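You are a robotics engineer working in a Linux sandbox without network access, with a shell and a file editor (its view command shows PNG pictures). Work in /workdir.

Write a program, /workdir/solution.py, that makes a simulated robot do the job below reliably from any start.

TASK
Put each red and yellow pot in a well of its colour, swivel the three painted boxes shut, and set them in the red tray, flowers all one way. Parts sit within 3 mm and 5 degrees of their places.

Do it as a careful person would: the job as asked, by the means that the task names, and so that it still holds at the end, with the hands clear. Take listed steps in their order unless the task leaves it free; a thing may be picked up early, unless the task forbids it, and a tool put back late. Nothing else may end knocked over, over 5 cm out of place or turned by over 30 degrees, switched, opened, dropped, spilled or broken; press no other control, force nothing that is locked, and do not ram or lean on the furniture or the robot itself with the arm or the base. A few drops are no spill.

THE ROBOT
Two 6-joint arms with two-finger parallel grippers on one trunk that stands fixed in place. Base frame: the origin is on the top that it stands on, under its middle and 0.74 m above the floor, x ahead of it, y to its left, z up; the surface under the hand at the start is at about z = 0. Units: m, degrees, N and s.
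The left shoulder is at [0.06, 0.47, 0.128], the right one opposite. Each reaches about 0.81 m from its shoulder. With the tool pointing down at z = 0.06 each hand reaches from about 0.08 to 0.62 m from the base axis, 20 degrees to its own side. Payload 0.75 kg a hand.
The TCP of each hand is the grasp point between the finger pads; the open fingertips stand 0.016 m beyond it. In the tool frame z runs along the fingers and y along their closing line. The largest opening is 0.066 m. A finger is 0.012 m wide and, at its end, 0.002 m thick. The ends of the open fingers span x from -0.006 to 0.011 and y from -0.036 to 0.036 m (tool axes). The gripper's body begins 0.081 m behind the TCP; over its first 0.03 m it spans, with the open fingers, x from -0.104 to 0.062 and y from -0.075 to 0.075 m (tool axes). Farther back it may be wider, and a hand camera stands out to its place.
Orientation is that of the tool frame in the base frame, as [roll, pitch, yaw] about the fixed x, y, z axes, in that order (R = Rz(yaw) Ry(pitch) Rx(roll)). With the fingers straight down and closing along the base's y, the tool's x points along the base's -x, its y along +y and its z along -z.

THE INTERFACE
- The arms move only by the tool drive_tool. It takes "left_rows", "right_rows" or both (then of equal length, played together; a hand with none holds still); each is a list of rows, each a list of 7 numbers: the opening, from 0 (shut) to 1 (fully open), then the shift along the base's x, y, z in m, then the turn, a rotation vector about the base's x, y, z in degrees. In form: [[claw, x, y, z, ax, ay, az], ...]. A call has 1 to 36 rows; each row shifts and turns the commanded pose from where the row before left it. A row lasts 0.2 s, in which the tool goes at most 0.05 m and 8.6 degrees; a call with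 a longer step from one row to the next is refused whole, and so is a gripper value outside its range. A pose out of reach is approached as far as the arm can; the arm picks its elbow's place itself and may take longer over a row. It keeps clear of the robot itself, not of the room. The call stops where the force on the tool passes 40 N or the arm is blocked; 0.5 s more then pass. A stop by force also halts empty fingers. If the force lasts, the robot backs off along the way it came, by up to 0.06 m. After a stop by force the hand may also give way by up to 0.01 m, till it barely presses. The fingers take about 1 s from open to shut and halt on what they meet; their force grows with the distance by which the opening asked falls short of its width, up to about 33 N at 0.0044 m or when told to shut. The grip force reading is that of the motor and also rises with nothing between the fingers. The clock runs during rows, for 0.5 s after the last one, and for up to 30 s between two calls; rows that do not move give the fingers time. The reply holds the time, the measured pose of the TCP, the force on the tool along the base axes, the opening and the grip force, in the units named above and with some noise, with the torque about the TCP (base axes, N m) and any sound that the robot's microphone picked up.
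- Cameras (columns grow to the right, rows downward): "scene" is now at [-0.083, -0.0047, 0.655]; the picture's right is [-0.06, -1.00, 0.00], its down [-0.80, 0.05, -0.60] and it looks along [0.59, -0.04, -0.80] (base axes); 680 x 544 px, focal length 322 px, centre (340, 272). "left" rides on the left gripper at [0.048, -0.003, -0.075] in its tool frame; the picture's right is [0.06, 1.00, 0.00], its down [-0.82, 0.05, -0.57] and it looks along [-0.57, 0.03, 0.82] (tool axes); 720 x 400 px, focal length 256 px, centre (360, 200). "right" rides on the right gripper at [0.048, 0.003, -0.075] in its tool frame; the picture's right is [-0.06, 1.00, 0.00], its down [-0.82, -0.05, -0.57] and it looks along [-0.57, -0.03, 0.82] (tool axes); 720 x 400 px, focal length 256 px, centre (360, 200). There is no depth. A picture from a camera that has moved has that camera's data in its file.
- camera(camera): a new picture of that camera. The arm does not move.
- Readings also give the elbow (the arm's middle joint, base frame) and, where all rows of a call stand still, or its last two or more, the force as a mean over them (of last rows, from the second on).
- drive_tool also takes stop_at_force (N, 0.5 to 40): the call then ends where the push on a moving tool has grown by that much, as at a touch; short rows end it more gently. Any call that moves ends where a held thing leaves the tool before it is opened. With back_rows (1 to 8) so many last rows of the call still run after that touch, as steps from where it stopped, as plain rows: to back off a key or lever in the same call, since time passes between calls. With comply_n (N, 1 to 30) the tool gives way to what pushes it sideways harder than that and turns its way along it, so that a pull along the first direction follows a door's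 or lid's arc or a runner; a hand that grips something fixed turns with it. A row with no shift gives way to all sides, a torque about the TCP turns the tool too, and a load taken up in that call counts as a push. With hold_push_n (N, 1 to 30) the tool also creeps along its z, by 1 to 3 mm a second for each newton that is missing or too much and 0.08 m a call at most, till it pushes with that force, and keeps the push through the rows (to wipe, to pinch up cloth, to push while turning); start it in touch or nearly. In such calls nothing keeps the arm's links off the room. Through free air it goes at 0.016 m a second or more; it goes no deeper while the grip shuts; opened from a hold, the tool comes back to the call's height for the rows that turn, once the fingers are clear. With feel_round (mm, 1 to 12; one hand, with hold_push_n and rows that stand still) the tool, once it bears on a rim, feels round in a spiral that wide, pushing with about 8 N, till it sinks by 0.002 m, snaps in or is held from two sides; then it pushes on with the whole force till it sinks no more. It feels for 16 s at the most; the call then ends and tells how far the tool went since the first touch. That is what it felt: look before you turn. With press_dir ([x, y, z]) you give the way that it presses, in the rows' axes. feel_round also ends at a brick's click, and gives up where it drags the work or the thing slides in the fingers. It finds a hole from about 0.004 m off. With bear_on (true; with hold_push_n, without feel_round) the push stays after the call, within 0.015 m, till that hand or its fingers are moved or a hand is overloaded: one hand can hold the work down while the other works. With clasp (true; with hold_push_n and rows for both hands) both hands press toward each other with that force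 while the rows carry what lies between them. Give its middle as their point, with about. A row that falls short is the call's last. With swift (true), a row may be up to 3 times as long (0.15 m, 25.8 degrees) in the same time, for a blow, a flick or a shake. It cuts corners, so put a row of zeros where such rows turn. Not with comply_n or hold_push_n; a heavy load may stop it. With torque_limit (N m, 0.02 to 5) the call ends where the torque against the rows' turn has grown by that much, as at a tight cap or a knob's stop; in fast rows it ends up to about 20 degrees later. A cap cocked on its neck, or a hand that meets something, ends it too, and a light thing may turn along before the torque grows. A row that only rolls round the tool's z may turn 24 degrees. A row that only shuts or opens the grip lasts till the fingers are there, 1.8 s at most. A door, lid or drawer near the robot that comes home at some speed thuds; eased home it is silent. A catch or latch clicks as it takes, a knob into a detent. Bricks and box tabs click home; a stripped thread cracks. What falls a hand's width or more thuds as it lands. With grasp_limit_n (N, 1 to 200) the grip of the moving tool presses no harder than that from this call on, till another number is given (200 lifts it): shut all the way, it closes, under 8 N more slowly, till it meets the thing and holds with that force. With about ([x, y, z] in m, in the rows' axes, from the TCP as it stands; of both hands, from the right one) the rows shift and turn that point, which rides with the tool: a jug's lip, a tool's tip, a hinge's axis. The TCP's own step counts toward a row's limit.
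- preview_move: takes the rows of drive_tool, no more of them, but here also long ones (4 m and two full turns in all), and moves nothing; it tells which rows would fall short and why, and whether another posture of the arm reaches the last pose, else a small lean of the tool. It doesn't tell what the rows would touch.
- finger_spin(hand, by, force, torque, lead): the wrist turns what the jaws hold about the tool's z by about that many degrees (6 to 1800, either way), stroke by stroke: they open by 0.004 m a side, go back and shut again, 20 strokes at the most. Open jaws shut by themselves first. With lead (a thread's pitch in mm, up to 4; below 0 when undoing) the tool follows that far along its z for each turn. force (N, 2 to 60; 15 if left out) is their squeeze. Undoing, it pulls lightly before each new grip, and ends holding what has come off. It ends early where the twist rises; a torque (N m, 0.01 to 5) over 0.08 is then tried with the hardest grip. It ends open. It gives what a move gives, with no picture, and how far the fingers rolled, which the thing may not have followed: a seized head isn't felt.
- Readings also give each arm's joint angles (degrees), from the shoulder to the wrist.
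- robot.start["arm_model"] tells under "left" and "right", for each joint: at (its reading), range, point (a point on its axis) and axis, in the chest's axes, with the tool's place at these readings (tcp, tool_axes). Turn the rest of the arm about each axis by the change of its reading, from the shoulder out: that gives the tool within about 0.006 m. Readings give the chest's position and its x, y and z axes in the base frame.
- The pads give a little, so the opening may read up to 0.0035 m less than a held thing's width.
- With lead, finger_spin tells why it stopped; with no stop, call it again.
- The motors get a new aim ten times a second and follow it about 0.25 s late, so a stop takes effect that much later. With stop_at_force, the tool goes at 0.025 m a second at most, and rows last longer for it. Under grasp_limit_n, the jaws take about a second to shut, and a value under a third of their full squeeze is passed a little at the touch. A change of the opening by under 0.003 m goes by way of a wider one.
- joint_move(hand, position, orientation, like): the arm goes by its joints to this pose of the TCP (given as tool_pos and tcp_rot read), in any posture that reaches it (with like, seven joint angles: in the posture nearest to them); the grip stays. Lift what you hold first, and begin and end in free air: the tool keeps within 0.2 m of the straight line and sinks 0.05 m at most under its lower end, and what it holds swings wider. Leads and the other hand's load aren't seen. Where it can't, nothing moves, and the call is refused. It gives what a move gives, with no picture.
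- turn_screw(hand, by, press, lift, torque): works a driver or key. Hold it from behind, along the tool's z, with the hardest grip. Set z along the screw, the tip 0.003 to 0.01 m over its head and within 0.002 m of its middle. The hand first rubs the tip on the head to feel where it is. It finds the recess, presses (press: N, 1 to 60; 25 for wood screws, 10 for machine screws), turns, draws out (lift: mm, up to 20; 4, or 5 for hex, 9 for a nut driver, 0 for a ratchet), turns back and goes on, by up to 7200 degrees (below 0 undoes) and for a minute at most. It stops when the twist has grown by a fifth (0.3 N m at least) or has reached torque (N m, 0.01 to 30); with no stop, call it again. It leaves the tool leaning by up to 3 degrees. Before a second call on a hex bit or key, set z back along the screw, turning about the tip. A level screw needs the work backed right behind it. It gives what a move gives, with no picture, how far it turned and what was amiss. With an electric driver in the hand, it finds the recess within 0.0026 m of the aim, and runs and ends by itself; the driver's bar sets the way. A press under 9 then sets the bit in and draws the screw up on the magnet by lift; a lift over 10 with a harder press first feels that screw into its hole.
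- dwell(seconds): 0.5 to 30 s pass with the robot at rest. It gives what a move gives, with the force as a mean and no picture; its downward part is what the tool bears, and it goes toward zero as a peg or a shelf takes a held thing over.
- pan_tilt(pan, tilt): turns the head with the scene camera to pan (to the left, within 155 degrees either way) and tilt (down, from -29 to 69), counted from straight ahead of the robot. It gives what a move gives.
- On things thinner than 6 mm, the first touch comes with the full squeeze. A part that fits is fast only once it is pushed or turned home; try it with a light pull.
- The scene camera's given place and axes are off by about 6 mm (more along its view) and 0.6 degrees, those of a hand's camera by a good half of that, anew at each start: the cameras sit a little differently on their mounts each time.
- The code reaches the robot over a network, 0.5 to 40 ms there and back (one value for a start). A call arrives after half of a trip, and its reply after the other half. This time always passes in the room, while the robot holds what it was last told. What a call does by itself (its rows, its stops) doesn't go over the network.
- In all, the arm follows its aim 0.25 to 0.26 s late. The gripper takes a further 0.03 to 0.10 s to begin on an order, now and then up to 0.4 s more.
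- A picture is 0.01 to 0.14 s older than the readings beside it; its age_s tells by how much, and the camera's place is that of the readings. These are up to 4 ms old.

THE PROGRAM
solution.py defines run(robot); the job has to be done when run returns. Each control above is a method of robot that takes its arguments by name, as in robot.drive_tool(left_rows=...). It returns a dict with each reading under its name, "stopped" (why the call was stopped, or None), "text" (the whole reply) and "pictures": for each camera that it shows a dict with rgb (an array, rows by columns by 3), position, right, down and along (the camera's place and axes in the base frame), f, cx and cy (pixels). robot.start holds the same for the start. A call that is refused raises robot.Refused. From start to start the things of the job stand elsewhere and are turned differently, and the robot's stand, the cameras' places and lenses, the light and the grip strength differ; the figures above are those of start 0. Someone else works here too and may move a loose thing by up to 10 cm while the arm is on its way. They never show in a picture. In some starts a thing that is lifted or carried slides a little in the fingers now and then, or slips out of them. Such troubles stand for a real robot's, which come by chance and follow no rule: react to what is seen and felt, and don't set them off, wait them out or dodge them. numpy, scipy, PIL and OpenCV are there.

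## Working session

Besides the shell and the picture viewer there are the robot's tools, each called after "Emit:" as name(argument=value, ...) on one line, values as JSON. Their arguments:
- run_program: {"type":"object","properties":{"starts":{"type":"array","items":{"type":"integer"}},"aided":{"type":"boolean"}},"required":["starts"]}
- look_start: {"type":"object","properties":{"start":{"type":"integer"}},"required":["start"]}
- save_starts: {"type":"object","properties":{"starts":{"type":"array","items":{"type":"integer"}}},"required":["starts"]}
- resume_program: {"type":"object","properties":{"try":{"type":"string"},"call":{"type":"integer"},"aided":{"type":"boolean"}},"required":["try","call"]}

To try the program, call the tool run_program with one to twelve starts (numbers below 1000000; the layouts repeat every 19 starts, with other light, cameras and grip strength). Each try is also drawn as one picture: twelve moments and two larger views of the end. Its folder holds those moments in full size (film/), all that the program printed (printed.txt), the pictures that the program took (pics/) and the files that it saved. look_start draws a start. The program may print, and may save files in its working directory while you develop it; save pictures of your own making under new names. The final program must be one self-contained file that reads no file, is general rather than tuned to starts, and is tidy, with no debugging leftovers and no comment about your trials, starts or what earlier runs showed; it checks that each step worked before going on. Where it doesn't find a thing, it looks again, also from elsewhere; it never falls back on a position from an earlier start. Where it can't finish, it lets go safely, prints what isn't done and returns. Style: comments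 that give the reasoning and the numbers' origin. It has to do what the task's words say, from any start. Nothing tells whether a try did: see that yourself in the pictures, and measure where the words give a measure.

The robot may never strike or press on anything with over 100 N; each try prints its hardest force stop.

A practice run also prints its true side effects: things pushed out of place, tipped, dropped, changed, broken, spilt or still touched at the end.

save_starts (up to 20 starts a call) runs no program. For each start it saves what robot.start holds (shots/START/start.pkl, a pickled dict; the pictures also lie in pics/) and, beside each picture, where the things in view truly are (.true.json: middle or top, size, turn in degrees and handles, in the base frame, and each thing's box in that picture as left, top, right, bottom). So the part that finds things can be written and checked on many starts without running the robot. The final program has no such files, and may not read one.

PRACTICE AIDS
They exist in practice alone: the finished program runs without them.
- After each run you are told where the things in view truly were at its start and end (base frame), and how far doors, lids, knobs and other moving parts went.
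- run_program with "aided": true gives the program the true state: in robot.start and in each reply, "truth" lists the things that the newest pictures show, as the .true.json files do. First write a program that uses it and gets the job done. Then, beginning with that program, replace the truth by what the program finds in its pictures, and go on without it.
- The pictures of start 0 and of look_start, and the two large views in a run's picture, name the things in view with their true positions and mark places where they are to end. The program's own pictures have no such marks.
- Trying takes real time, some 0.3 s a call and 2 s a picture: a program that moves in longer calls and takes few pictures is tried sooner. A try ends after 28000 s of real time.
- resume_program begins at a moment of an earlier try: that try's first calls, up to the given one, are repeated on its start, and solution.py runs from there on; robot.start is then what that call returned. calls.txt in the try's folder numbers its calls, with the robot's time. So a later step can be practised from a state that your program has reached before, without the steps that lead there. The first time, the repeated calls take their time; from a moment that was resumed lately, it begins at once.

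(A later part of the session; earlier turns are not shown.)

```bash
cd /workdir/dev; cat shapes.py view.py hand.py things.py
```

```text
# ---- The parts ----

# Dimensions of the parts in metres, measured in close pictures. A box's x runs from its yellow
# well to its red one; the lid opens counter-clockwise about the pivot, and its flower ends up at +x.
BOX_HALF = np.array([0.0494, 0.0239])
BOX_TOP, LID_TOP = 0.0263, 0.0327
PIVOT = np.array([-0.0451, -0.0194, 0.0])
LID_OPEN = np.radians(130.0)
FLOWER = np.array([0.024, 0.0, LID_TOP])
WELL_X = {RED: 0.0229, YELLOW: -0.0229}
WELL_R, RING_R, WELL_FLOOR = 0.0198, 0.0221, 0.0025
POT_R, POT_H, MOUTH_R, RIM_R = 0.0165, 0.017, 0.0098, 0.013
TRAY_HALF = np.array([0.066, 0.108])               # x along the pockets, y across them
TRAY_TOP, POCKET_FLOOR = 0.016, 0.004
POCKET_HALF = np.array([0.0507, 0.0253])
POCKET_Y = (-0.068, 0.0, 0.068)
STRIPE_X, STRIPE_HALF = 0.0591, np.array([0.0012, 0.100])


def ring(radius, z, count, x=0.0):
    a = np.arange(count) * 2 * np.pi / count
    return np.c_[x + radius * np.cos(a), radius * np.sin(a), np.full(count, z)]


def rectangle(half, z, centre=(0.0, 0.0), corner=0.0):
    """Counter-clockwise corner points; rounded corners get three points each."""
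    points = []
    for k, sign in enumerate([(1, 1), (-1, 1), (-1, -1), (1, -1)]):
        for a in (np.pi / 2 * (k + np.array([0.0, 0.5, 1.0])) if corner else [0.0]):
            points.append(centre + sign * (half - corner) + corner * np.array([np.cos(a), np.sin(a)]))
    return np.c_[points, np.full(len(points), z)]


def prism(half, low, high, corner=0.0):
    return np.vstack([rectangle(half, low, corner=corner), rectangle(half, high, corner=corner)])


def along(polygon, spacing):
    """Points spread along a closed polygon, and the polygon's direction at each."""
    points, directions = [], []
    for a, b in zip(polygon, np.roll(polygon, -1, 0)):
        count = int(round(np.linalg.norm(b - a) / spacing))
        if count:
            points.append(a + (b - a) * ((np.arange(count) + 0.5) / count)[:, None])
            directions.append(np.tile(unit(b - a), (count, 1)))
    if not points:
        return np.zeros((0, 3)), np.zeros((0, 3))
    return np.vstack(points), np.vstack(directions)


def swivel(points, lid):
    """Points of the shut lid, carried round the pivot to the opening angle."""
    return (points - PIVOT) @ rz(lid).T + PIVOT


BODY = prism(BOX_HALF, 0.0, BOX_TOP)
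LID = prism(BOX_HALF + 0.0003, BOX_TOP + 0.0003, LID_TOP, corner=0.004)
TRAY = prism(TRAY_HALF, 0.0, TRAY_TOP)
POT = np.vstack([ring(r, z, 40) for r, z in [(0.012, 0.0), (0.015, 0.003), (0.0163, 0.006), (POT_R, 0.0085),
                                             (0.0163, 0.011), (0.015, 0.0145), (RIM_R, POT_H)]])
# ---- Pictures: fitting edges and rating colours ----

class View:
    """A picture, its colour classes, and the camera's place and axes (rows: right, down, along)."""

    def __init__(self, picture, place=None, axes=None):
        self.rgb = picture["rgb"].astype(np.float32)
        self.label = classify(self.rgb)
        self.f, self.centre = picture["f"], np.array([picture["cx"] - 0.5, picture["cy"] - 0.5])
        self.place = np.array(picture["position"], float) if place is None else place
        if axes is None:
            axes = Rotation.from_matrix([picture["right"], picture["down"], picture["along"]]).as_matrix()
        self.axes = axes

    def fringe(self):
        """How far from a thing's edge the colours are pure again: about two pixels, and the search's own coarseness."""
        return 0.0035 + 2.4 * self.place[2] / self.f

    def redness(self, points):
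        """Mean log ratio of red to green at these points; NaN if most of them are hidden."""
        at = self.project(points).astype(np.float32)[None]
        colour = cv2.remap(self.rgb, at[..., 0], at[..., 1], cv2.INTER_LINEAR)[0] + 6.0
        seen = self.labels(at[0]) != HIDDEN
        return np.log(colour[seen, 0] / colour[seen, 1]).mean() if seen.mean() > 0.5 else np.nan

    def pixel(self, seen):
        """Pixels of points given in the camera's frame."""
        return self.centre + self.f * seen[..., :2] / np.maximum(seen[..., 2:], 0.005)

    def project(self, points):
        return self.pixel((points - self.place) @ self.axes.T)

    def labels(self, pixels):
        rows, cols = self.label.shape
        u, v = np.rint(pixels[..., 0]).astype(int), np.rint(pixels[..., 1]).astype(int)
        inside = (u >= 0) & (u < cols) & (v >= 0) & (v < rows)
        return np.where(inside, self.label[np.clip(v, 0, rows - 1), np.clip(u, 0, cols - 1)], HIDDEN)

    def hide(self, polygon, margin=0):
        """Leave this part of the picture out of all further fits and ratings."""
        mask = np.zeros(self.label.shape, np.uint8)
        corners = np.rint(np.clip(polygon, -5000, 5000)).astype(np.int32)
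        cv2.fillPoly(mask, [corners], 1)
        if margin:
            cv2.polylines(mask, [corners], True, 1, 2 * margin + 1)
        self.label[mask > 0] = HIDDEN


def hull(pixels):
    """Indices of the outline of a convex body, counter-clockwise as the picture shows it."""
    return cv2.convexHull(pixels.astype(np.float32), clockwise=True, returnPoints=False).ravel()


def within(polygon, pixels, margin=0.0):
    """Which pixels lie in a convex outline (as hull orders it), widened by the margin."""
    side = np.roll(polygon, -1, 0) - polygon
    outward = np.c_[-side[:, 1], side[:, 0]] / (np.linalg.norm(side, axis=1)[:, None] + 1e-9)
    return (pixels @ outward.T - (polygon * outward).sum(1) < margin).all(1)


def among(labels, classes):
    table = np.zeros(8, bool)
    table[list(classes)] = True
    return table[labels]


# Kinds of edges: (classes just inside, classes just outside, colour weights of which the inside has more).
PALE = (WOOD, WHITE)
VISIBLE = (OTHER, TABLE, WOOD, RED, YELLOW, DARK, WHITE)
EDGES = {
    "wood": (PALE, (TABLE, RED, DARK, OTHER), None),
    "lid": (PALE, VISIBLE, (0.0, 1.0, 0.0)),
    "tray": ((RED,), (TABLE, DARK, OTHER), None),
    "pocket": ((RED, DARK), (RED,), (-1.0, 0.0, 0.0)),
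    "stripe": (VISIBLE, (RED,), (0.0, 1.0, 0.0)),
    ("ring", RED): (PALE + (RED,), PALE + (YELLOW,), (1.0, -1.0, 0.0)),
    ("ring", YELLOW): (PALE + (YELLOW,), PALE + (RED,), (0.0, 1.0, -1.0)),
    ("well", RED): (VISIBLE, PALE + (RED,), (-1.0, 1.0, 0.0)),
    ("well", YELLOW): (VISIBLE, PALE + (YELLOW,), (0.0, -1.0, 1.0)),
    ("pot", RED): ((RED,), (TABLE, DARK, OTHER) + PALE, None),
    ("pot", YELLOW): ((YELLOW,), (TABLE, DARK, OTHER, RED) + PALE, None),
    ("lip", RED): ((RED,) + PALE, VISIBLE, (1.0, 0.0, 0.0)),
    ("lip", YELLOW): ((YELLOW,) + PALE, VISIBLE, (1.0, 1.0, 0.0)),
    ("mouth", RED): ((RED, DARK, OTHER), (RED,) + PALE, (-1.0, 0.0, 0.0)),
    ("mouth", YELLOW): ((YELLOW, DARK, OTHER, RED), (YELLOW,) + PALE, (-1.0, -1.0, 0.0)),
}


def find_edges(view, pixels, normals, kind, reach):
    """Offsets (px, along the normals) of the nearest fitting edges; NaN where there is none."""
    inner, outer, weights = EDGES[kind]
    s = np.arange(-reach - 2.5, reach + 2.51, 0.5)
    at = pixels[:, None] + normals[:, None] * s[:, None]
    colour = cv2.remap(view.rgb, at[..., 0].astype(np.float32), at[..., 1].astype(np.float32), cv2.INTER_LINEAR)
    label = view.labels(at)
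    step = colour[:, 3:-7] - colour[:, 7:-3]            # across two pixels
    strength = np.linalg.norm(step, axis=2) if weights is None else step @ np.array(weights)
    gap = 5 if weights is None else 2                   # mixed colours reach 2.5 px, but painted lines are thinner
    count = len(s) - 10
    valid = among(label[:, 5 - gap:5 - gap + count], inner) & among(label[:, 5 + gap:5 + gap + count], outer)
    peak = np.zeros_like(valid)
    peak[:, 1:-1] = (strength[:, 1:-1] >= strength[:, :-2]) & (strength[:, 1:-1] > strength[:, 2:])
    merit = np.where(valid & peak & (strength > 10), np.sqrt(np.abs(strength)) * np.exp(-(s[5:-5] / reach) ** 2), 0.0)
    # A parabola through the best step and its neighbours places the edge between the samples.
    k = np.clip(merit.argmax(1), 1, count - 2)
    i = np.arange(len(k))
    a, b, c = strength[i, k - 1], strength[i, k], strength[i, k + 1]
    offset = s[5:-5][k] + 0.25 * (a - c) / np.minimum(a - 2 * b + c, -1e-6)
    return np.where(merit[i, k] > 0, offset, np.nan)


def outline(view, solid, seen, spacing):
    """Points and directions along a solid's silhouette, and the silhouette's corners in the picture."""
    order = hull(view.pixel(seen))
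    return along(solid[order], spacing), view.pixel(seen[order])


def box_edges(view, R, t, lid, in_pocket):
    """Groups of (kind, points, directions, on the lid) that the camera can see of a box. In a pocket its
    sides are shaded and take on the tray's red, so only the top faces' edges can be relied on."""
    def pixels(points, on_lid=False):
        return view.pixel((swivel(points, lid) if on_lid else points) @ R.T + t)

    (points, ways), body = outline(view, BODY, BODY @ R.T + t, 0.003)
    (lid_points, lid_ways), cover = outline(view, LID, swivel(LID, lid) @ R.T + t, 0.003)
    if in_pocket:
        points, ways = along(BODY[BODY[:, 2] == BOX_TOP], 0.003)
        keep = ~within(cover, pixels(points), 2.0)
        groups = [("lid", points[keep], ways[keep], False), ("lid", *along(LID[LID[:, 2] == LID_TOP], 0.003), True)]
    else:
        margin = 0.0 if lid < 0.1 else 2.0
        keep, keep_lid = ~within(cover, pixels(points), margin), ~within(body, pixels(lid_points, True), margin)
        groups = [("wood", points[keep], ways[keep], False), ("wood", lid_points[keep_lid], lid_ways[keep_lid], True)]
    for colour, x in WELL_X.items():
        for name, radius in (("ring", RING_R), ("well", WELL_R)):
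            points, ways = along(ring(radius, BOX_TOP, 36, x), 0.0035)
            keep = ~within(cover, pixels(points), 3.0)
            groups.append(((name, colour), points[keep], ways[keep], False))
    return groups


def tray_edges(view, R, t):
    spacing = 0.004 if np.linalg.norm(t) > 0.35 else 0.002      # a hand's camera sees only short pieces, but large
    groups = [("tray", *outline(view, TRAY, TRAY @ R.T + t, spacing)[0], False)]
    for y in POCKET_Y:
        groups.append(("pocket", *along(rectangle(POCKET_HALF, TRAY_TOP, (0.0, y)), 1.5 * spacing), False))
    for x in (-STRIPE_X, STRIPE_X):
        groups.append(("stripe", *along(rectangle(STRIPE_HALF, TRAY_TOP, (x, 0.0)), 2 * spacing), False))
    return groups


def pot_edges(view, R, t, pot):
    """In a well only the rim shows; elsewhere the outline does, and the mouth if it faces the camera."""
    lips = [((name, pot.colour), *along(pot.posed(ring(radius, POT_H, 24)), radius / 3.8), False)
            for name, radius in (("mouth", MOUTH_R), ("lip", RIM_R))]
    if pot.in_well:
        return lips
    foot, mouth = pot.posed(np.array([[0.0, 0.0, 0.0], [0.0, 0.0, POT_H]])) @ R.T + t
    body = pot.posed(POT)
    belly = ("pot", pot.colour), *outline(view, body, body @ R.T + t, 0.0025)[0], False
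    return [belly, lips[0]] if unit(foot - mouth) @ unit(mouth) > 0.3 else [belly]


class Fit:
    """Slides a shape's edges onto the picture's. pose(x) gives the shape's (R, t, lid) in the camera's frame;
    x is sought round the guess, with the spread as its covariance, in rounds of ever shorter reach (px).
    share is the part of the edges that fit, and surprise the squared distance from the guess in spreads."""

    def __init__(self, view, edges, pose, guess, spread, reaches):
        self.x, self.found, self.share, self.merit = np.array(guess, float), 0, 0.0, -np.inf
        self.covariance, self.surprise = spread, 0.0
        prior = np.linalg.inv(spread)
        for reach in reaches:
            if not self.match(view, edges, pose, reach):
                return
            for _ in range(2):
                miss = self.miss(view, pose, self.x)
                J = np.array([self.miss(view, pose, self.x + 1e-5 * e) - miss for e in np.eye(len(guess))]).T / 1e-5
                # Cauchy weights shed wrong edges. Neighbouring edge points err together, by about
                # 0.4 px, so every 5 count as one.
                weight = 1 / (1 + (miss / (0.3 * reach)) ** 2) / (5 * 0.4 ** 2)
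                self.covariance = np.linalg.inv(J.T @ (J * weight[:, None]) + prior)
                self.x -= self.covariance @ (J.T @ (weight * miss) + prior @ (self.x - guess))
        self.found = int((np.abs(self.miss(view, pose, self.x)) < 1.0).sum())
        self.share, self.merit = self.found / self.sought, self.found - 0.5 * (self.sought - self.found)
        self.pose, self.surprise = pose(self.x), (self.x - guess) @ prior @ (self.x - guess)

    def match(self, view, edges, pose, reach):
        """Pair the shape's visible edge points with edges in the picture; false if too few pair up."""
        R, t, lid = pose(self.x)
        rows, self.sought = [], 0
        for kind, points, ways, on_lid in edges(view, R, t, lid):
            if not len(points):
                continue
            a, b = (view.pixel((swivel(p, lid) if on_lid else p) @ R.T + t) for p in (points, points + 1e-4 * ways))
            way = (b - a) / (np.linalg.norm(b - a, axis=1)[:, None] + 1e-12)
            normals = np.c_[-way[:, 1], way[:, 0]]
            open_ = (view.labels(a + 3 * normals) != HIDDEN) & (view.labels(a - 3 * normals) != HIDDEN)
            offset = find_edges(view, a, normals, kind, reach)
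            good = open_ & np.isfinite(offset)
            self.sought += int(open_.sum())
            rows.append(np.c_[points, np.full(len(a), on_lid), a + normals * offset[:, None], normals][good])
        self.rows = np.vstack(rows) if rows else np.zeros((0, 8))
        return len(self.rows) >= 8

    def miss(self, view, pose, x):
        """How far (px) each paired point lies from its edge."""
        R, t, lid = pose(x)
        points = np.where(self.rows[:, 3:4] > 0, swivel(self.rows[:, :3], lid), self.rows[:, :3])
        return ((view.pixel(points @ R.T + t) - self.rows[:, 4:6]) * self.rows[:, 6:8]).sum(1)


def reward(**values):
    """A table of what each colour class counts for at a probe."""
    names = dict(other=OTHER, table=TABLE, wood=WOOD, red=RED, yellow=YELLOW, dark=DARK, white=WHITE)
    table = np.zeros(8, np.float32)
    for name, value in values.items():
        table[names[name]] = value
    return table


def surround(half, top, gap, spacing):
    """Pairs of points beside a block, at its foot and its top: from any side one of a pair is in view."""
    points = along(rectangle(half + gap, 0.0), spacing)[0]
    return np.stack([points, points + [0, 0, top]], 1)


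def box_probes(lid, gap):
    """Groups of (points, reward of each colour class there, weight) by which a box is recognised."""
    def clear(points, lid_too):
        flat = points.reshape(len(points), -1)[:, :3]
        local = swivel(flat, -lid) if lid_too else flat
        return (np.abs(local[:, :2]) > BOX_HALF + 0.6 * gap).any(1)

    wood = reward(wood=1, white=0.6, yellow=0.3, table=-1, red=-0.5)
    beside = reward(wood=-1, white=-0.3, table=1, red=0.6, yellow=0.3, other=0.3, dark=0.2)
    rim = along(rectangle(BOX_HALF - 0.003, BOX_TOP), 0.012)[0]
    cover = np.vstack([along(rectangle(BOX_HALF - 0.003, LID_TOP), 0.012)[0], ring(0.012, LID_TOP, 6, -0.02)])
    around, around_lid = surround(BOX_HALF, BOX_TOP, gap, 0.014), surround(BOX_HALF, LID_TOP, gap, 0.014)
    around_lid[:, 0, 2] = BOX_TOP if lid > 0.5 else 0.0
    around_lid = swivel(around_lid, lid)
    outside = np.vstack([around[clear(around, True)], around_lid[clear(around_lid, False)]])
    groups = [(np.vstack([rim, swivel(cover, lid)])[:, None], wood, 1.0), (outside, beside, 1.0),
              (swivel(ring(0.0065, 0.0, 8) + FLOWER, lid)[:, None], reward(red=1, wood=0.2, white=0.1, table=-1), 0.25)]
    for colour, x in WELL_X.items():
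        well = np.vstack([ring(0.012, BOX_TOP, 8, x), ring(0.004, BOX_TOP, 3, x)])
        if lid > 1.9 or (lid > 0.9 and colour == RED):
            paint = dict(red=1, yellow=-1) if colour == RED else dict(red=-1, yellow=1)
            groups.append((well[:, None], reward(wood=0.5, other=0.3, white=0.3, table=-1, **paint), 0.25))
    return groups


def tray_probes(gap, taken=()):
    """Its red rim, something else round it, and a pale lid over each pocket that is taken."""
    rim = along(rectangle(TRAY_HALF - 0.003, TRAY_TOP), 0.012)[0]
    groups = [(rim[:, None], reward(red=1, wood=0.2, dark=0.2, table=-1), 1.0),
              (surround(TRAY_HALF, TRAY_TOP, gap, 0.012), reward(red=-1, table=1, wood=0.5, other=0.5, dark=0.2), 1.0)]
    for index in taken:
        lid = along(rectangle(BOX_HALF - 0.002, POCKET_FLOOR + LID_TOP, (0.0, POCKET_Y[index])), 0.008)[0]
        groups.append((lid[:, None], reward(wood=1, white=0.8, red=-1, table=-1), 0.5))
    return groups


def pot_probes(colour):
    """A disc of its colour, which ends 4 mm beyond the pot's belly."""
    name, other = ("red", "yellow") if colour == RED else ("yellow", "red")
    inside = np.vstack([ring(0.013, POT_H / 2, 14), ring(0.006, POT_H / 2, 6)])
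    outside = np.stack([ring(0.0205, 0.002, 20), ring(0.0205, POT_H - 0.002, 20)], 1)
    return [(inside[:, None], reward(table=-1, white=-0.3, **{name: 1, other: -1}), 1.0),
            (outside, reward(table=1, wood=0.4, other=0.5, dark=0.3, **{name: -1, other: 0.5}), 1.0)]


def rate(view, probes, spots, yaw):
    """How well the picture shows the probed shape at each of the spots (n, 3): 1 at best, 0 if unseen."""
    total = np.zeros(len(spots))
    middles = (spots - view.place) @ view.axes.T
    for points, table, weight in probes:
        offsets = points @ (view.axes @ rz(yaw)).T
        total += weight * table[view.labels(view.pixel(middles[:, None, None] + offsets))].max(2).mean(1)
    return total / sum(weight for _, _, weight in probes)


def search(view, probes, spots, yaws):
    """For every spot the best rating and the yaw that gives it."""
    ratings = np.array([rate(view, probes, spots, yaw) for yaw in yaws])
    return ratings.max(0), np.asarray(yaws)[ratings.argmax(0)]


def grid(centre, radius, spacing, z=0.0):
    """Evenly spaced spots within a circle."""
    steps = np.arange(-int(radius / spacing), int(radius / spacing) + 1) * spacing
    offsets = np.stack(np.meshgrid(steps, steps), -1).reshape(-1, 2)
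    offsets = offsets[np.linalg.norm(offsets, axis=1) <= radius + 1e-9]
    return np.c_[offsets + centre[:2], np.full(len(offsets), z)]
# ---- The hand ----

# The fingers in the tool's frame, measured in the hand cameras' pictures: their ends, and how
# their edges run per metre of height above the end.
TIP_Z, TIP_NEAR, TIP_FAR, TIP_THICK = 0.016, 0.0088, -0.0017, 0.002
TIP = np.array([(TIP_NEAR + TIP_FAR) / 2, 0.0, TIP_Z])      # midway between the fingertips
OUTER_EDGE, INNER_EDGE = np.array([0.21, 0.42, -1.0]), np.array([-0.365, 0.10, -1.0])


def finger_outline(opening, side):
    """One finger's contour as its camera sees it, from the knuckle round the tip and back."""
    near, far = np.array([TIP_NEAR, opening / 2, TIP_Z]), np.array([TIP_FAR, opening / 2, TIP_Z])
    knuckle = near + [0, 0.0005, 0] + 0.054 * OUTER_EDGE
    points = [knuckle + [0, 0.08, 0], knuckle, near + [0, 0.0005, 0], near, far, far + 0.085 * INNER_EDGE,
              far + 0.085 * INNER_EDGE + [0, 0.2, 0]]
    return np.array(points) * [1, side, 1]


def locate_mount(view, place, axes, opening):
    """The hand camera's true place in the tool's frame, from the open fingertips in its picture."""
    light = cv2.GaussianBlur(view.rgb.max(2), (0, 0), 0.7)
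    points, normals = [], []
    for side in (-1, 1):
        _, knuckle, outer, near, far, root, _ = finger_outline(opening, side)
        for a, b in ((outer + 0.25 * (knuckle - outer), outer), (near, far), (far, far + 0.15 * (root - far))):
            line = a + (b - a) * np.linspace(0.1, 0.9, 12)[:, None]
            way = unit(np.diff(view.pixel((np.array([a, b]) - place) @ axes.T), axis=0)[0])
            points.append(line)
            normals.append(np.tile(side * np.array([-way[1], way[0]]), (12, 1)))
    points, normals = np.vstack(points), np.vstack(normals)

    def contrast(shifts, gap):
        at = view.pixel((points - place - shifts[:, None]) @ axes.T)
        outside, inside = (map_coordinates(light, (at + s * gap * normals)[..., ::-1].transpose(2, 0, 1), order=1)
                           for s in (1, -1))
        return np.tanh(np.log((outside + 5) / (inside + 5)) / 1.5).mean(1)

    best = np.zeros(3)
    for radius, gap in ((0.012, 3.0), (0.002, 1.2), (0.0004, 0.8)):     # the mount is off by a few millimetres
        steps = np.linspace(-radius, radius, 17)
        shifts = best + np.stack(np.meshgrid(steps, steps, steps), -1).reshape(-1, 3)
        best = shifts[contrast(shifts, gap).argmax()]
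    return place + best


@functools.lru_cache(maxsize=64)
def finger_points(millimetres):
    """Points on the outside of both fingers at this opening."""
    points = []
    for h in (0.0, 0.006, 0.012, 0.02, 0.03, 0.045, 0.06, 0.08):
        near, far = TIP_NEAR - TIP[0] + OUTER_EDGE[0] * h, TIP_FAR - TIP[0] + INNER_EDGE[0] * h
        inner = millimetres / 2000
        outer = inner + TIP_THICK + min(OUTER_EDGE[1] * h, 0.024)       # the flare ends at the knuckle
        points += [(x, side * y, -h) for side in (-1, 1)
                   for x, y in ((near, outer), (0.0, outer), (far, outer), (near, inner), (far, inner))]
    return np.array(points)


# The gripper's body within the spans that the task gives, split up as the other hand's camera shows
# it: the rail, the camera, the bracket opposite the camera, and the wrist.
HAND_BODY = np.vstack([along(rectangle(np.array(half), -h, (x, 0.0)), 0.028)[0] for half, h, x in [
    ((0.035, 0.078), 0.095, 0.0), ((0.035, 0.078), 0.125, 0.0), ((0.018, 0.025), 0.082, 0.044),
    ((0.04, 0.04), 0.097, -0.068), ((0.05, 0.045), 0.135, -0.09),
    ((0.045, 0.045), 0.19, 0.0), ((0.045, 0.045), 0.25, 0.0)]])


def hand_points(opening):
    """Points on the outside of a hand, from its fingertips in the tool's axes."""
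    return np.vstack([finger_points(int(round(opening * 1000))), HAND_BODY])
# ---- The things of the job ----

class Thing:
    """A part of the job: the middle of its foot, its turn about the vertical and, for a box, its lid's angle."""
    round, on_tray = False, False
    yaw_spread = 0.1        # how well its yaw is guessed before an edge fit
    handicap = 0            # by how many edge points its fit must beat a likelier guess

    def __init__(self, at, yaw=0.0, lid=0.0):
        self.at, self.yaw, self.lid = np.array(at, float), yaw, lid

    def world(self, points):
        return points @ rz(self.yaw).T + self.at

    def local(self, points):
        return (points - self.at) @ rz(self.yaw)

    def moved(self, at, yaw=None, lid=None):
        """A copy that stands elsewhere."""
        other = copy.copy(self)
        Thing.__init__(other, at, self.yaw if yaw is None else yaw, self.lid if lid is None else lid)
        return other

    def following(self, before, after):
        """This thing as it would stand if it went along with another, from before to after."""
        return self.moved(after.world(before.local(self.at)), self.yaw + after.yaw - before.yaw)

    def apart(self, other):
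        return np.linalg.norm(self.at[:2] - other.at[:2])

    def clear_of(self, others, distance):
        return all(self.apart(other) > distance for other in others)

    def facing(self, view):
        return self

    def hide_in(self, view, margin):
        for solid in self.solids():
            seen = (self.world(solid) - view.place) @ view.axes.T
            if seen[:, 2].min() > 0.02:
                pixels = view.pixel(seen)
                view.hide(pixels[hull(pixels)], margin)


class Box(Thing):
    name, width = "box", 2 * BOX_HALF[1]
    least_share = 0.5       # of its edges must fit; shadows and neighbours may spoil the rest

    def __init__(self, at, yaw=0.0, lid=0.0):
        super().__init__(at, yaw, lid)
        # Only a close look with a hand's camera makes a box count as filled, shut or seated.
        self.filled, self.shut, self.seated = {RED: False, YELLOW: False}, False, False
        self.checked = True                             # false while it is unknown what its wells hold
        self.confirmed = False                          # seen seated since a hand was last among the pockets
        self.pocket = None                              # the pocket that it is in or over
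        self.on_tray = False

    def probes(self, gap):
        return box_probes(self.lid, gap)

    def edges(self, view, R, t, lid):
        return box_edges(view, R, t, lid, self.pocket is not None)

    def solids(self):
        return [BODY, swivel(LID, self.lid)]

    def skin(self):
        """Points round its underside."""
        foot = np.vstack([along(rectangle(BOX_HALF, 0.0), 0.016)[0], rectangle(BOX_HALF, 0.0)])
        return np.vstack([foot, swivel(foot + BOX_TOP * UP, self.lid)])

    def blocks(self):
        """What the hands must keep clear of: (middle, yaw, half sizes, rounding, top)."""
        return [(self.at, self.yaw, BOX_HALF, 0.0, self.at[2] + BOX_TOP),
                (self.world(swivel(np.zeros(3), self.lid)), self.yaw + self.lid, BOX_HALF, 0.0, self.at[2] + LID_TOP)]

    def facing(self, view):
        """A shut box has the same outline both ways round; the flower tells which is right."""
        petals = ring(0.008, 0.0, 16) + FLOWER
        if self.lid < 0.15 and view.redness(self.world(petals * [-1, 1, 1])) > view.redness(self.world(petals)) + 0.05:
            return self.moved(self.at, wrap(self.yaw + np.pi))
        return self

    def well(self, colour, z):
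        return self.world(np.array([WELL_X[colour], 0.0, z]))


class Tray(Thing):
    name, least_share = "tray", 0.45
    taken = ()                          # the pockets that hold a box

    def probes(self, gap):
        return tray_probes(gap, self.taken)

    def edges(self, view, R, t, lid):
        return tray_edges(view, R, t)

    def solids(self):
        return [TRAY]

    def blocks(self):
        return [(self.at, self.yaw, TRAY_HALF, 0.0, TRAY_TOP)]

    def pocket(self, index):
        return self.world(np.array([0.0, POCKET_Y[index], POCKET_FLOOR]))


class Pot(Thing):
    """A pot that has been dropped may lie on its side (one quarter turn from upright, its mouth toward its yaw)
    or stand on its head (two)."""
    round, width, least_share = True, 2 * POT_R, 0.55

    def __init__(self, at, colour, quarters=0, yaw=0.0, in_well=False):
        super().__init__(at, yaw)
        self.colour, self.quarters, self.in_well, self.name = colour, quarters, in_well, COLOUR_NAME[colour] + " pot"
        self.middle = np.array([0.0, 0.0, POT_R if quarters == 1 else POT_H / 2])
        self.yaw_spread, self.handicap = (0.1, 6) if quarters == 1 else (1e-4, 0)

    def posed(self, points):
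        return (points - [0.0, 0.0, POT_H / 2]) @ turn([0.0, self.quarters * np.pi / 2, 0.0]).T + self.middle

    def probes(self, gap):
        return pot_probes(self.colour)

    def edges(self, view, R, t, lid):
        return pot_edges(view, R, t, self)

    def solids(self):
        return [self.posed(POT)]

    def skin(self):
        return ring(POT_R, 0.0, 10)

    def blocks(self):
        return [(self.at, 0.0, np.zeros(2), POT_R, self.at[2] + 2 * self.middle[2])]
```

```bash
cd /workdir/dev; cat arm.py; cat debug.py
```

```text
# ---- The arms ----

DOWN = np.diag([-1.0, 1.0, -1.0])       # the tool pointing down, its camera looking toward +x
FULL_OPENING = 0.066
HAND_LENGTH = 0.216                     # from the fingertips back to the wrist's centre, in the arm model
STRETCH = 0.606                         # from the shoulder to the wrist with the elbow straight, likewise

# A joint stays put until its aim is this far away: its friction over its stiffness, as the readings show it.
PLAY = np.radians([0.28, 0.52, 0.45, 0.12, 0.12, 0.22])
# Gravity bends the joints by so much for each metre that the wrist stands out from the shoulder, likewise.
DROOP = np.radians([0.0, 2.9, 0.7, 0.0, -0.8, 0.0])
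# What the calibrated arm model leaves open of the hand's height and tilts: 0.7 mm and a third of a degree.
SCATTER = np.diag([0.0007, 0.006, 0.006]) ** 2
# Far from where it was calibrated, the model may be off by some 4 mm more in height.
NEW_POSTURE = np.diag(0.004 ** 2 * (np.arange(12) == 8))


class Trouble(Exception):
    """A step did not work out; the caller lets go safely and looks at the table afresh."""


def attitude(yaw, lean=0.0):
    """Tool rotation: the camera looks toward yaw, and the fingers lean that way from the vertical."""
    return rz(yaw) @ turn([0.0, -lean, 0.0]) @ DOWN


def heading(R):
    """The yaw of a hand or a thing, read from its y axis, which stays level when a hand leans."""
    return np.arctan2(-R[0, 1], R[1, 1])


def raised(pose, by):
    return pose[0] + by * UP, pose[1]


class Arm:
    """One arm. Its poses are (point between the fingertips, tool rotation), corrected by what the camera taught."""

    def __init__(self, robot, side):
        self.robot, self.side = robot, side
        self.sign = 1.0 if side == "left" else -1.0
        self.chain = Chain(robot.start["arm_model"][side], np.array(robot.start["chest position"]))
        self.read(robot.start)
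        self.claw = self.opening
        # The hand starts out commanded straight down, and hangs a little below that.
        p, R = self.chain.forward(self.q)
        self.aim = self.chain.inverse(p + 0.004 * UP, attitude(heading(R)) if R[2, 2] < -0.998 else R, self.q)
        self.sag = self.aim - self.q + self.droop(self.q)       # how far the joints rest from their aim, droop aside
        self.forget()
        view = View(robot.start["pictures"][side])
        self.optics = view.axes @ R
        self.mount = locate_mount(view, R.T @ (view.place - p), self.optics, self.opening)
        self.load, self.hold = None, None       # the thing held, and its (R, t) from the fingertips in the tool's axes
        self.parked = False

    def forget(self):
        """Start afresh with what the hand's camera is to teach."""
        self.calibrated, self.setbacks = False, 0
        # Unknown errors of the readings: six joint zeros, then a shift and a turn in the tool's frame.
        # The task gives their effect: some millimetres and 2 to 6 degrees at the fingertips.
        self.error = np.zeros(12)
        self.doubt = np.diag(np.r_[np.radians([0.6, 0.6, 0.6, 2.5, 2.5, 3.0]), [0.002] * 3, [0.007] * 3] ** 2)
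        # The arm's base turn and shift against the scene camera's map, which is itself off by 6 mm and 0.6 degrees.
        self.shift, self.map_doubt = np.zeros(3), np.diag([0.025, 0.008, 0.008]) ** 2

    def read(self, reply):
        """The tool's pose is read more finely than the joints, so they are worked out from it."""
        rough = np.radians(np.array(reply[self.side + "_joint angles"])[[0, 1, 3, 4, 5, 6]])
        R = Rotation.from_euler("xyz", reply[self.side + "_tcp_rot"], degrees=True).as_matrix()
        q = self.chain.inverse(np.array(reply[self.side + "_tool_pos"]), R, rough)
        self.q = rough if q is None else q
        self.opening = reply[self.side + "_opening"]

    def pose(self):
        p, R = self.chain.forward(self.q + self.error[:6])
        return p + R @ (TIP + self.error[6:9]) + self.shift, R @ turn(self.error[9:])

    def solve(self, pose, near=None):
        """Joint readings for a pose, or None if it lies beyond the joints' ranges."""
        R = pose[1] @ turn(-self.error[9:])
        if near is None:
            bearing = self.polar(pose[0])[0]
            near = np.array([-self.sign * bearing, 0.3, 1.5, 0.0, 1.3, self.sign * wrap(heading(R) - bearing)])
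        q = self.chain.inverse(pose[0] - self.shift - R @ (TIP + self.error[6:9]), R, near + self.error[:6])
        if q is None:
            return None
        q = q - self.error[:6]
        margin = np.radians([3, 3, 7, 3, 3, 3])         # a nearly straight elbow cannot be steered finely
        inside = ((q > self.chain.range[:, 0] + margin) & (q < self.chain.range[:, 1] - margin)).all()
        return q if inside and q[4] > 0.2 else None     # a straight wrist would have to flip over

    def angles(self, poses):
        """Joint readings along a way that starts where the arm is, or None."""
        angles = [self.q]
        for pose in poses:
            angles.append(self.solve(pose, angles[-1]))
            if angles[-1] is None:
                return None
        return angles[1:]

    def polar(self, point):
        """Bearing and distance from the shoulder, seen from above."""
        d = point[..., :2] - self.chain.shoulder[:2]
        return np.arctan2(d[..., 1], d[..., 0]), np.linalg.norm(d, axis=-1)

    def stretch(self, tips, turns):
        """Distance from the shoulder to the wrist for these poses."""
        return np.linalg.norm(tips - self.shift - HAND_LENGTH * turns[..., 2] - self.chain.shoulder, axis=-1)

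    def droop(self, q):
        p, R = self.chain.forward(q)
        return DROOP * self.polar(p + (TIP_Z - HAND_LENGTH) * R[:, 2])[1]

    def aim_for(self, q):
        """The aim under which the joints come to rest at q."""
        return q + self.sag - self.droop(q)

    def line(self, a, b, pace, bow=(0.0, 0.0)):
        """Poses from a to b, one for each row, easing in and out. The way runs round the shoulder (its middle
        shifted in bearing and radius by bow), and the wrist turns the way that its range allows."""
        ends = []
        for p, R in (a, b):
            bearing, radius = self.polar(p)
            yaw = bearing + wrap(heading(R) - bearing)
            ends.append(np.r_[bearing, radius, p[2], yaw, rotvec(rz(-yaw) @ R @ DOWN)])
        change = ends[1] - ends[0]
        span = np.abs(change[:3]) + np.pi * np.abs(np.r_[bow, 0.0])
        length = np.linalg.norm(span * [max(ends[0][1], ends[1][1]), 1.0, 1.0])
        count = int(np.ceil(1.3 * max(length / pace, np.linalg.norm(change[3:]) / 0.135, 0.01)))
        even, poses = np.arange(1, count + 1) / count, []
        for s in even - 0.28 * np.sin(2 * np.pi * even) / (2 * np.pi):
            bearing, radius, z, yaw, *tilt = ends[0] + s * change
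            bearing, radius = (bearing, radius) + np.sin(np.pi * s) * np.array(bow)
            flat = self.chain.shoulder[:2] + radius * np.array([np.cos(bearing), np.sin(bearing)])
            poses.append((np.r_[flat, z], rz(yaw) @ turn(tilt) @ DOWN))
        return poses

    def rows(self, aims):
        """drive_tool rows that lead the joints' aim through these angles; a row allows 0.05 m and 8.6 degrees."""
        rows, (p, R) = [], self.chain.forward(self.aim)
        for aim in aims:
            p2, R2 = self.chain.forward(aim)
            shift, spin = p2 - p, np.degrees(rotvec(R2 @ R.T))
            parts = int(max(np.linalg.norm(shift) / 0.049, np.linalg.norm(spin) / 8.5)) + 1
            rows += [[float(v) for v in np.r_[min(self.claw / FULL_OPENING, 1.0), shift / parts, spin / parts]]] * parts
            p, R = p2, R2
        self.aim = aims[-1]
        return rows

    def send(self, rows):
        """Play the rows; raises Trouble if the arm is stopped or loses its load."""
        self.parked = False
        rows = dev_sabotage(self, rows)  # DEV
        for first in range(0, len(rows), 36):
            reply = self.robot.drive_tool(**{self.side + "_rows": rows[first:first + 36]})
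            self.read(reply)
            stop = reply["stopped"] or ("out of reach" if "out of reach" in reply["text"] else None)
            if stop:
                self.aim = self.aim_for(self.q)     # the command ended somewhere unknown, close to where the arm is
                log("STOP", self.side, reply["text"][:400].replace("\n", " | "), self.opening)  # DEV
            if self.load and (stop or self.opening < 0.02):
                self.read(self.robot.dwell(seconds=1.0))        # time for empty fingers to shut
                if not self.holding():
                    load, self.load = self.load, None
                    raise Trouble("the %s slipped out of the %s hand" % (load.name, self.side))
            if stop:
                raise Trouble("the %s arm was stopped: %s" % (self.side, stop))

    def holding(self):
        """The pads give by up to 3.5 mm; a wider reading means that the thing sits askew."""
        return -0.006 < self.opening - self.load.width < 0.003

    def jaws(self, opening):
        self.claw = opening
        self.send(self.rows([self.aim]))

    def drive(self, poses, free=True):
        """Go through the poses. Every joint's aim leads by its play, and is centred again at the end,
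        so that the arm does not creep. A free move also shows how far the joints sag."""
        angles, aims, last, lead = self.angles(poses), [], self.q, np.zeros(6)
        if angles is None:
            raise Trouble("the %s arm cannot reach a pose" % self.side)
        for q in angles:
            moved = np.abs(q - last) > np.radians(0.04)
            lead = np.where(moved, PLAY * np.sign(q - last), lead)
            last = np.where(moved, q, last)
            aims.append(self.aim_for(last) + lead)
        far = np.abs(last - self.q).max() > 0.2
        self.send(self.rows(aims + [aims[-1], aims[-1] - lead]))
        log("  drive %d" % len(poses), (self.pose()[0] - poses[-1][0]) * 1000, np.degrees(last - self.q), "sag", np.degrees(self.sag))  # DEV
        if free:
            # After a long way the miss is mostly a change of sag; after a short one it is mostly chance.
            self.sag = self.sag + (0.8 if far else 0.35) * np.clip(last - self.q, -0.03, 0.03)

    def go(self, pose, pace=0.02, free=True):
        self.drive(self.line(self.pose(), pose, pace), free)

    def trim(self, pose, tolerance):
        """Bring the fingertips within the tolerance of a pose close by. The big joints jump by 2 mm
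        once they move at all, so the last millimetres are made by tilting the wrist."""
        for _ in range(4):
            tip, R = self.pose()
            miss, twist = pose[0] - tip, wrap(heading(pose[1]) - heading(R))
            miss[:2] += self.slope()[:2] * miss[2]       # as it will be after a dip to that height
            tilt = np.linalg.norm(rotvec(rz(twist) @ R @ pose[1].T))
            if abs(miss[2]) > 0.0022 or np.linalg.norm(miss[:2]) > 0.0035 or tilt > 0.025:
                self.go(pose, 0.008)
            elif max(np.linalg.norm(miss[:2]), abs(twist) * BOX_HALF[0]) > tolerance:
                lever = HAND_LENGTH * R[:, 2]
                swing = np.cross(lever, miss * [1, 1, 0]) / HAND_LENGTH ** 2
                self.drive([(tip + np.cross(swing, lever), rz(twist) @ turn(swing) @ R)])
            else:
                break

    def slope(self):
        """The fingertips' way per metre of descent if the shoulder alone moves."""
        way = np.cross(self.chain.jacobian(self.q + self.error[:6])[3:, 1], self.pose()[0] - self.chain.shoulder)
        return way / -way[2]

    def dip(self, z):
        """Down to this height by the shoulder alone. A straight line strays by 2 mm, as the joints break loose
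        one after another; the arc of one joint keeps true, unless a jerk shakes the wrist loose. So the arm
        first rests for four rows, and then sinks by half a millimetre a row."""
        step = (z - self.pose()[0][2]) / self.chain.jacobian(self.q + self.error[:6])[2, 1]
        goal = self.aim_for(self.q)[1] + np.sign(step) * PLAY[1] + step
        aims = np.tile(self.aim, (25, 1))
        aims[:, 1] += (goal - self.aim[1]) * np.clip(np.arange(-3, 22) / 20, 0.0, 1.0)
        before = self.q  # DEV
        self.send(self.rows(aims))
        log("dip", np.degrees(self.q - before), "%.1f" % np.degrees(step))  # DEV

    def points(self):
        """The outside of the hand and of what it holds, from the fingertips in the tool's axes."""
        points = hand_points(max(self.opening, self.claw))
        if self.load:
            points = np.vstack([points, self.load.skin() @ self.hold[0].T + self.hold[1]])
        return points

    def see(self):
        """A picture with the fingers and their load blanked out. It also shows how the load sits."""
        tip, R = self.pose()
        picture = self.robot.camera(camera=self.side)["pictures"][self.side]
        view = View(picture, tip + R @ (self.mount - TIP), self.optics @ R.T)
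        dev_picture(self, view, picture)  # DEV
        for side in (-1, 1):
            view.hide(view.pixel((finger_outline(self.opening, side) - self.mount) @ self.optics.T), 4)
        if self.load:
            self.follow_load(view)
            for solid in self.load.solids():
                pixels = view.pixel((solid @ self.hold[0].T + self.hold[1] + TIP - self.mount) @ self.optics.T)
                view.hide(pixels[hull(pixels)], 3)
        return view

    def follow_load(self, view):
        """A held thing can slide along the pads and pivot between them, but hardly move otherwise."""
        def held(x):
            return turn(x[3:6]) @ self.hold[0], turn(x[3:6]) @ self.hold[1] + x[:3]

        def pose(x):
            R, t = held(x)
            return self.optics @ R, self.optics @ (t + TIP - self.mount), x[6]

        guess = np.r_[np.zeros(6), self.load.lid]
        spread = np.diag([0.004, 0.0008, 0.004, 0.06 if self.load.round else 0.012, 0.12, 0.01, 0.02]) ** 2
        # The wide search finds a load that has slid, but may also catch on the painted ring behind a pot.
        fits = [Fit(view, self.load.edges, pose, guess, spread, wide + (6, 4, 2.5, 2)) for wide in ((), (24, 16, 10))]
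        fit = max(fits, key=lambda fit: fit.merit - fit.surprise)
        dev_fit("hold " + self.load.name, view, self.load.edges, pose, fit, fit.x * [1000, 1000, 1000, 57.3, 57.3, 57.3, 57.3])  # DEV
        if fit.share > 0.4:
            self.hold, self.load.lid = held(fit.x), fit.x[6]

    def measure(self, view, guesses, level, again=False):
        """The thing as this picture shows it near the best of the guesses, or None. If it stands level, its size
        and slant in the picture also tell the hand's true height and tilt, which refines the arm's errors.
        When it is seen again, a few edges will do, and what they leave open stays as it was guessed."""
        tip, R = self.pose()
        effect = np.c_[self.chain.jacobian(self.q + self.error[:6]), block_diag(R, R)][2:5]

        def pose(x, z):
            """x holds the thing's x, y, yaw and lid, then the errors of the hand's height and tilts."""
            correction = turn([x[5], x[6], 0.0])
            axes = view.axes @ correction.T
            place = tip + x[4] * UP + correction @ (view.place - tip)
            return axes @ rz(x[2]), axes @ (np.r_[x[:2], z] - place), x[3]

        def attempt(thing, doubt):
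            expected = effect @ doubt @ effect.T + SCATTER if level else np.diag([0.008, 0.12, 0.12]) ** 2
            spread = block_diag(np.diag([0.008, 0.008, thing.yaw_spread, 0.06]) ** 2, expected)
            guess = np.r_[thing.at[:2], thing.yaw, thing.lid, 0.0, 0.0, 0.0]
            fit = Fit(view, thing.edges, functools.partial(pose, z=thing.at[2]), guess, spread, (12, 8, 5, 3, 2))
            # What is less likely has to fit clearly better. A thing seen again is expected within about 2 mm.
            handicap = thing.handicap + 0.12 * fit.sought * (doubt is not self.doubt)
            handicap += again * np.sum((fit.x[:2] - guesses[0].at[:2]) ** 2) / 0.002 ** 2
            return fit.merit - handicap, fit, thing, doubt, expected

        attempts = [attempt(thing, self.doubt) for thing in guesses]
        # Only a first look may doubt the hand's height; the few edges of a later one would fit a wrong height too.
        if level and not again and max(fit.share for _, fit, *_ in attempts[:2]) < 0.88:
            attempts += [attempt(thing, self.doubt + NEW_POSTURE) for thing in guesses]
        _, fit, thing, doubt, expected = max(attempts, key=lambda entry: entry[0])
        # If only parallel edges have caught, the thing may lie anywhere along them: seek the edges that run across.
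        variances, ways = np.linalg.eigh(fit.covariance[:2, :2])
        if not again and fit.found and variances[1] > 0.004 ** 2:
            places = [np.r_[fit.x[:2] + step * ways[:, 1], thing.at[2]] for step in np.arange(-0.024, 0.025, 0.004)]
            slid = [attempt(thing.moved(place, *fit.x[2:4]), doubt) for place in places]
            attempts += [entry for entry in slid if np.trace(entry[1].covariance[:2, :2]) < 0.0015 ** 2]
            _, fit, thing, doubt, expected = max(attempts, key=lambda entry: entry[0])
            log("  slid")  # DEV
        dev_fit(thing.name + "-Q" * int(np.ceil(getattr(thing, "quarters", 0))) + "-L" * (doubt is not self.doubt), view, thing.edges, functools.partial(pose, z=thing.at[2]), fit, np.r_[fit.x * [1000, 1000, 57.3, 57.3, 1000, 57.3, 57.3], np.sqrt(np.diag(fit.covariance))[:3] * [1000, 1000, 57.3]])  # DEV
        if fit.share < thing.least_share or fit.found < (8 if again else 15):
            return None
        # A Kalman step on the arm's errors. The larger the correction, the better the fit has to be.
        if level and not thing.round and fit.found >= 25 and fit.share > 0.65 + 20 * abs(fit.x[4]):
            gain = doubt @ effect.T @ np.linalg.inv(expected)
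            self.error = self.error + gain @ fit.x[4:]
            self.doubt = doubt - gain @ (expected - fit.covariance[4:, 4:]) @ gain.T
            self.relocate(view)
        turned, at, lid = fit.pose
        seen = thing.moved(view.place + view.axes.T @ at, heading(view.axes.T @ turned), lid)
        seen.turn = view.axes.T @ turned
        seen.share = fit.share  # DEV
        return seen

    def relocate(self, view):
        """Give the view the camera's place according to what is now known of the arm."""
        tip, R = self.pose()
        view.place, view.axes = tip + R @ (self.mount - TIP), self.optics @ R.T

    def register(self, view, seen, known):
        """Draw the arm's idea of the table toward the scene camera's, by a thing that both have seen,
        so that obstacles are where the map has them. Returns the thing seen, in the new terms."""
        effect = np.c_[np.cross(self.chain.axes[0], seen.at - self.chain.shoulder)[:2], np.eye(2)]
        self.map_doubt = self.map_doubt + np.diag([0.0, 0.002, 0.002]) ** 2     # the two maps differ in scale too
        expected, miss = effect @ self.map_doubt @ effect.T + np.eye(2) * 0.0025 ** 2, (known.at - seen.at)[:2]
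        if miss @ np.linalg.solve(expected, miss) > 3.5 ** 2:                    # it has been moved meanwhile
            return seen
        gain = self.map_doubt @ effect.T @ np.linalg.inv(expected)
        change, place, axes = gain @ miss, view.place, view.axes
        self.error[0] += change[0]
        self.shift[:2] += change[1:]
        self.map_doubt = self.map_doubt - gain @ effect @ self.map_doubt
        self.relocate(view)
        swing = view.axes.T @ axes
        seen.at, seen.turn = view.place + swing @ (seen.at - place), swing @ seen.turn
        seen.yaw = heading(seen.turn)
        return seen
import os
np.set_printoptions(precision=1, suppress=True, linewidth=200)
DEV = dict(n=0, t=0.0, f=None, im=None, cpu=time.process_time())
def log(*a):
    if DEV['f'] is None: DEV['f'] = open('log.txt', 'w')
    print('%5.0f' % DEV['t'], *a, file=DEV['f'], flush=True)
def dev_start(robot):
    os.makedirs('d', exist_ok=True)
    for name in ('drive_tool', 'dwell'):
        def wrapped(f=getattr(robot, name), **k):
            r = f(**k); DEV['t'] = r['t']; return r
        try: setattr(robot, name, wrapped)
        except Exception as e: print(e)
def dev_picture(arm, view, picture):
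    DEV['n'] += 1; DEV['im'] = np.ascontiguousarray(picture['rgb'][..., ::-1]).copy(); DEV['name'] = 'd/%03d' % DEV['n']
    cv2.imwrite(DEV['name'] + '.jpg', DEV['im'])
    pickle.dump(dict(png=cv2.imencode('.png', picture['rgb'])[1], pic={k: v for k, v in picture.items() if k != 'rgb'}, place=view.place, axes=view.axes, side=arm.side, q=arm.q, error=arm.error, doubt=arm.doubt, opening=arm.opening, mount=arm.mount, optics=arm.optics,
                     hold=arm.hold if arm.load else None, load=arm.load and (arm.load.name, arm.load.lid)), open(DEV['name'] + '.pkl', 'wb'))
def dev_fit(name, view, edges, pose, fit, x):
    log('  fit #%d' % DEV['n'], name, 'share %.2f n %d' % (fit.share, fit.found), x)
    R, t, lid = pose(fit.x)
    for kind, pts, w, ol in edges(view, R, t, lid):
        for u in view.pixel((swivel(pts, lid) if ol else pts) @ R.T + t):
            if np.abs(u).max() < 2000 and view.labels(u) != HIDDEN: cv2.circle(DEV['im'], tuple(int(v) for v in np.rint(u * 16)), 14, (255, 0, 255) if 'hold' in name else (255, 128, 0), -1, cv2.LINE_AA, 4)
    cv2.putText(DEV['im'], '#%d t%.0f' % (DEV['n'], DEV['t']), (125, 14), 0, 0.5, (255, 255, 255)); cv2.imwrite(DEV['name'] + '.jpg', DEV['im'])
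def dev_survey(view, table, picture):
    DEV['n'] += 1; im = np.ascontiguousarray(picture['rgb'][..., ::-1]).copy()
    for z, c in ((0, (255, 0, 255)),):
        u = np.rint(view.project(CELLS[table.clear[z] == 0])).astype(int); u = u[(u[:, 0] >= 0) & (u[:, 0] < im.shape[1]) & (u[:, 1] >= 0) & (u[:, 1] < im.shape[0])]; im[u[:, 1], u[:, 0], 1] = 0
    for t in table.things() + table.doubtful:
        for s in t.solids():
            p = view.project(t.world(s)); cv2.polylines(im, [np.rint(p[hull(p)]).astype('i4')], True, (0, 0, 0) if t in table.doubtful else (255, 255, 0), 1)
    cv2.putText(im, '#%d t%.0f' % (DEV['n'], DEV['t']), (125, 180), 0, 0.5, (255, 0, 0)); cv2.imwrite('d/%03d.jpg' % DEV['n'], im)
    pickle.dump(dict(png=cv2.imencode('.png', picture['rgb'])[1], pic={k: v for k, v in picture.items() if k != 'rgb'}, side='scene',
        boxes=[(b.at, b.yaw, b.lid, dict(b.filled), b.shut, b.seated) for b in table.boxes]), open('d/%03d.pkl' % DEV['n'], 'wb'))
    log('SURVEY #%d cpu %.0f' % (DEV['n'], time.process_time() - DEV['cpu']), ' '.join('%s(%.0f,%.0f%s|%.2f %.2f)' % (t.name[0], *t.at[:2] * 1000, '' if t.round else ',%.0f' % np.degrees(t.yaw) + (',l%.0f%s%s%s%s' % (np.degrees(t.lid), 'R' * int(t.filled[RED]), 'Y' * int(t.filled[YELLOW]), 'S' * int(t.shut), 'T' * int(t.seated)) if t.name == 'box' else ''), getattr(t, 'rating', 0), getattr(t, 'share', 0)) for t in table.things()))
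def describe(step):
    m = step[1]
    if isinstance(m, Move): return '%s %s %s (%.0f,%.0f)->(%.0f,%.0f) merit %.2f grip x%.0f z%.0f yaw %.0f lean %.0f open %.0f' % (step[0].__name__, m.arm.side, m.thing.name, *m.thing.at[:2] * 1000, *m.target.at[:2] * 1000, m.merit, m.grip.point[0] * 1000, m.grip.point[2] * 1000, np.degrees(m.grip.yaw), np.degrees(m.grip.lean), m.grip.opening * 1000)
    return step[0].__name__ + ' ' + ' '.join(getattr(a, 'side', None) or (str(a.at[:2] * 1000) if hasattr(a, 'at') else str(np.round(a, 2)) if isinstance(a, (float, np.ndarray)) else '') for a in step[1:])
def dev_step(step): log('STEP', describe(step))
SABOTAGE = {}
DEV['rng'] = np.random.default_rng(sum(map(ord, os.getcwd())) * 7919)
def dev_sabotage(arm, rows):
    """open the jaws for a moment in the middle of a carry"""
    kind = arm.load and ('pot' if arm.load.round else 'box')
    if not kind or len(rows) < 12 or DEV['rng'].random() > SABOTAGE.get(kind, 0) or DEV.get('drops', 0) >= SABOTAGE.get('most', 3): return rows
    DEV['drops'] = DEV.get('drops', 0) + 1
    k = int(DEV['rng'].integers(2, len(rows) - 4)); rest = np.array(rows[k + 3:])
    log('SABOTAGE', kind, k, len(rows)); wide = min((arm.load.width + 0.012) / FULL_OPENING, 1.0)
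    p, R = arm.chain.forward(arm.aim)
    for r in rest[::-1]: p, R = p - r[1:4], turn(-np.radians(r[4:])) @ R
    arm.aim = arm.chain.inverse(p, R, arm.aim)
    return rows[:k] + [[wide] + r[1:] for r in rows[k:k + 3]] + [[wide] + [0.0] * 6] * 2 + [[0.0] * 7]
OFFSET = 0.0
def dev_offset(arm):
    """let go of a pot off the well's middle"""
    if not OFFSET: return
    tip, R = arm.pose(); a = DEV['rng'].uniform(0, 2 * np.pi); d = DEV['rng'].uniform(0.7, 1.3) * OFFSET * np.array([np.cos(a), np.sin(a), 0.0])
    arm.trim((tip + d / 2, R), 0.0005); arm.trim((tip + d, arm.pose()[1]), 0.0005); log('OFFSET', (arm.pose()[0] - tip) * 1000)
def dev_resume(robot, job):
    """after resume_program nothing is known of the wells"""
    job.survey()
    for box in job.table.boxes: box.checked = False
```

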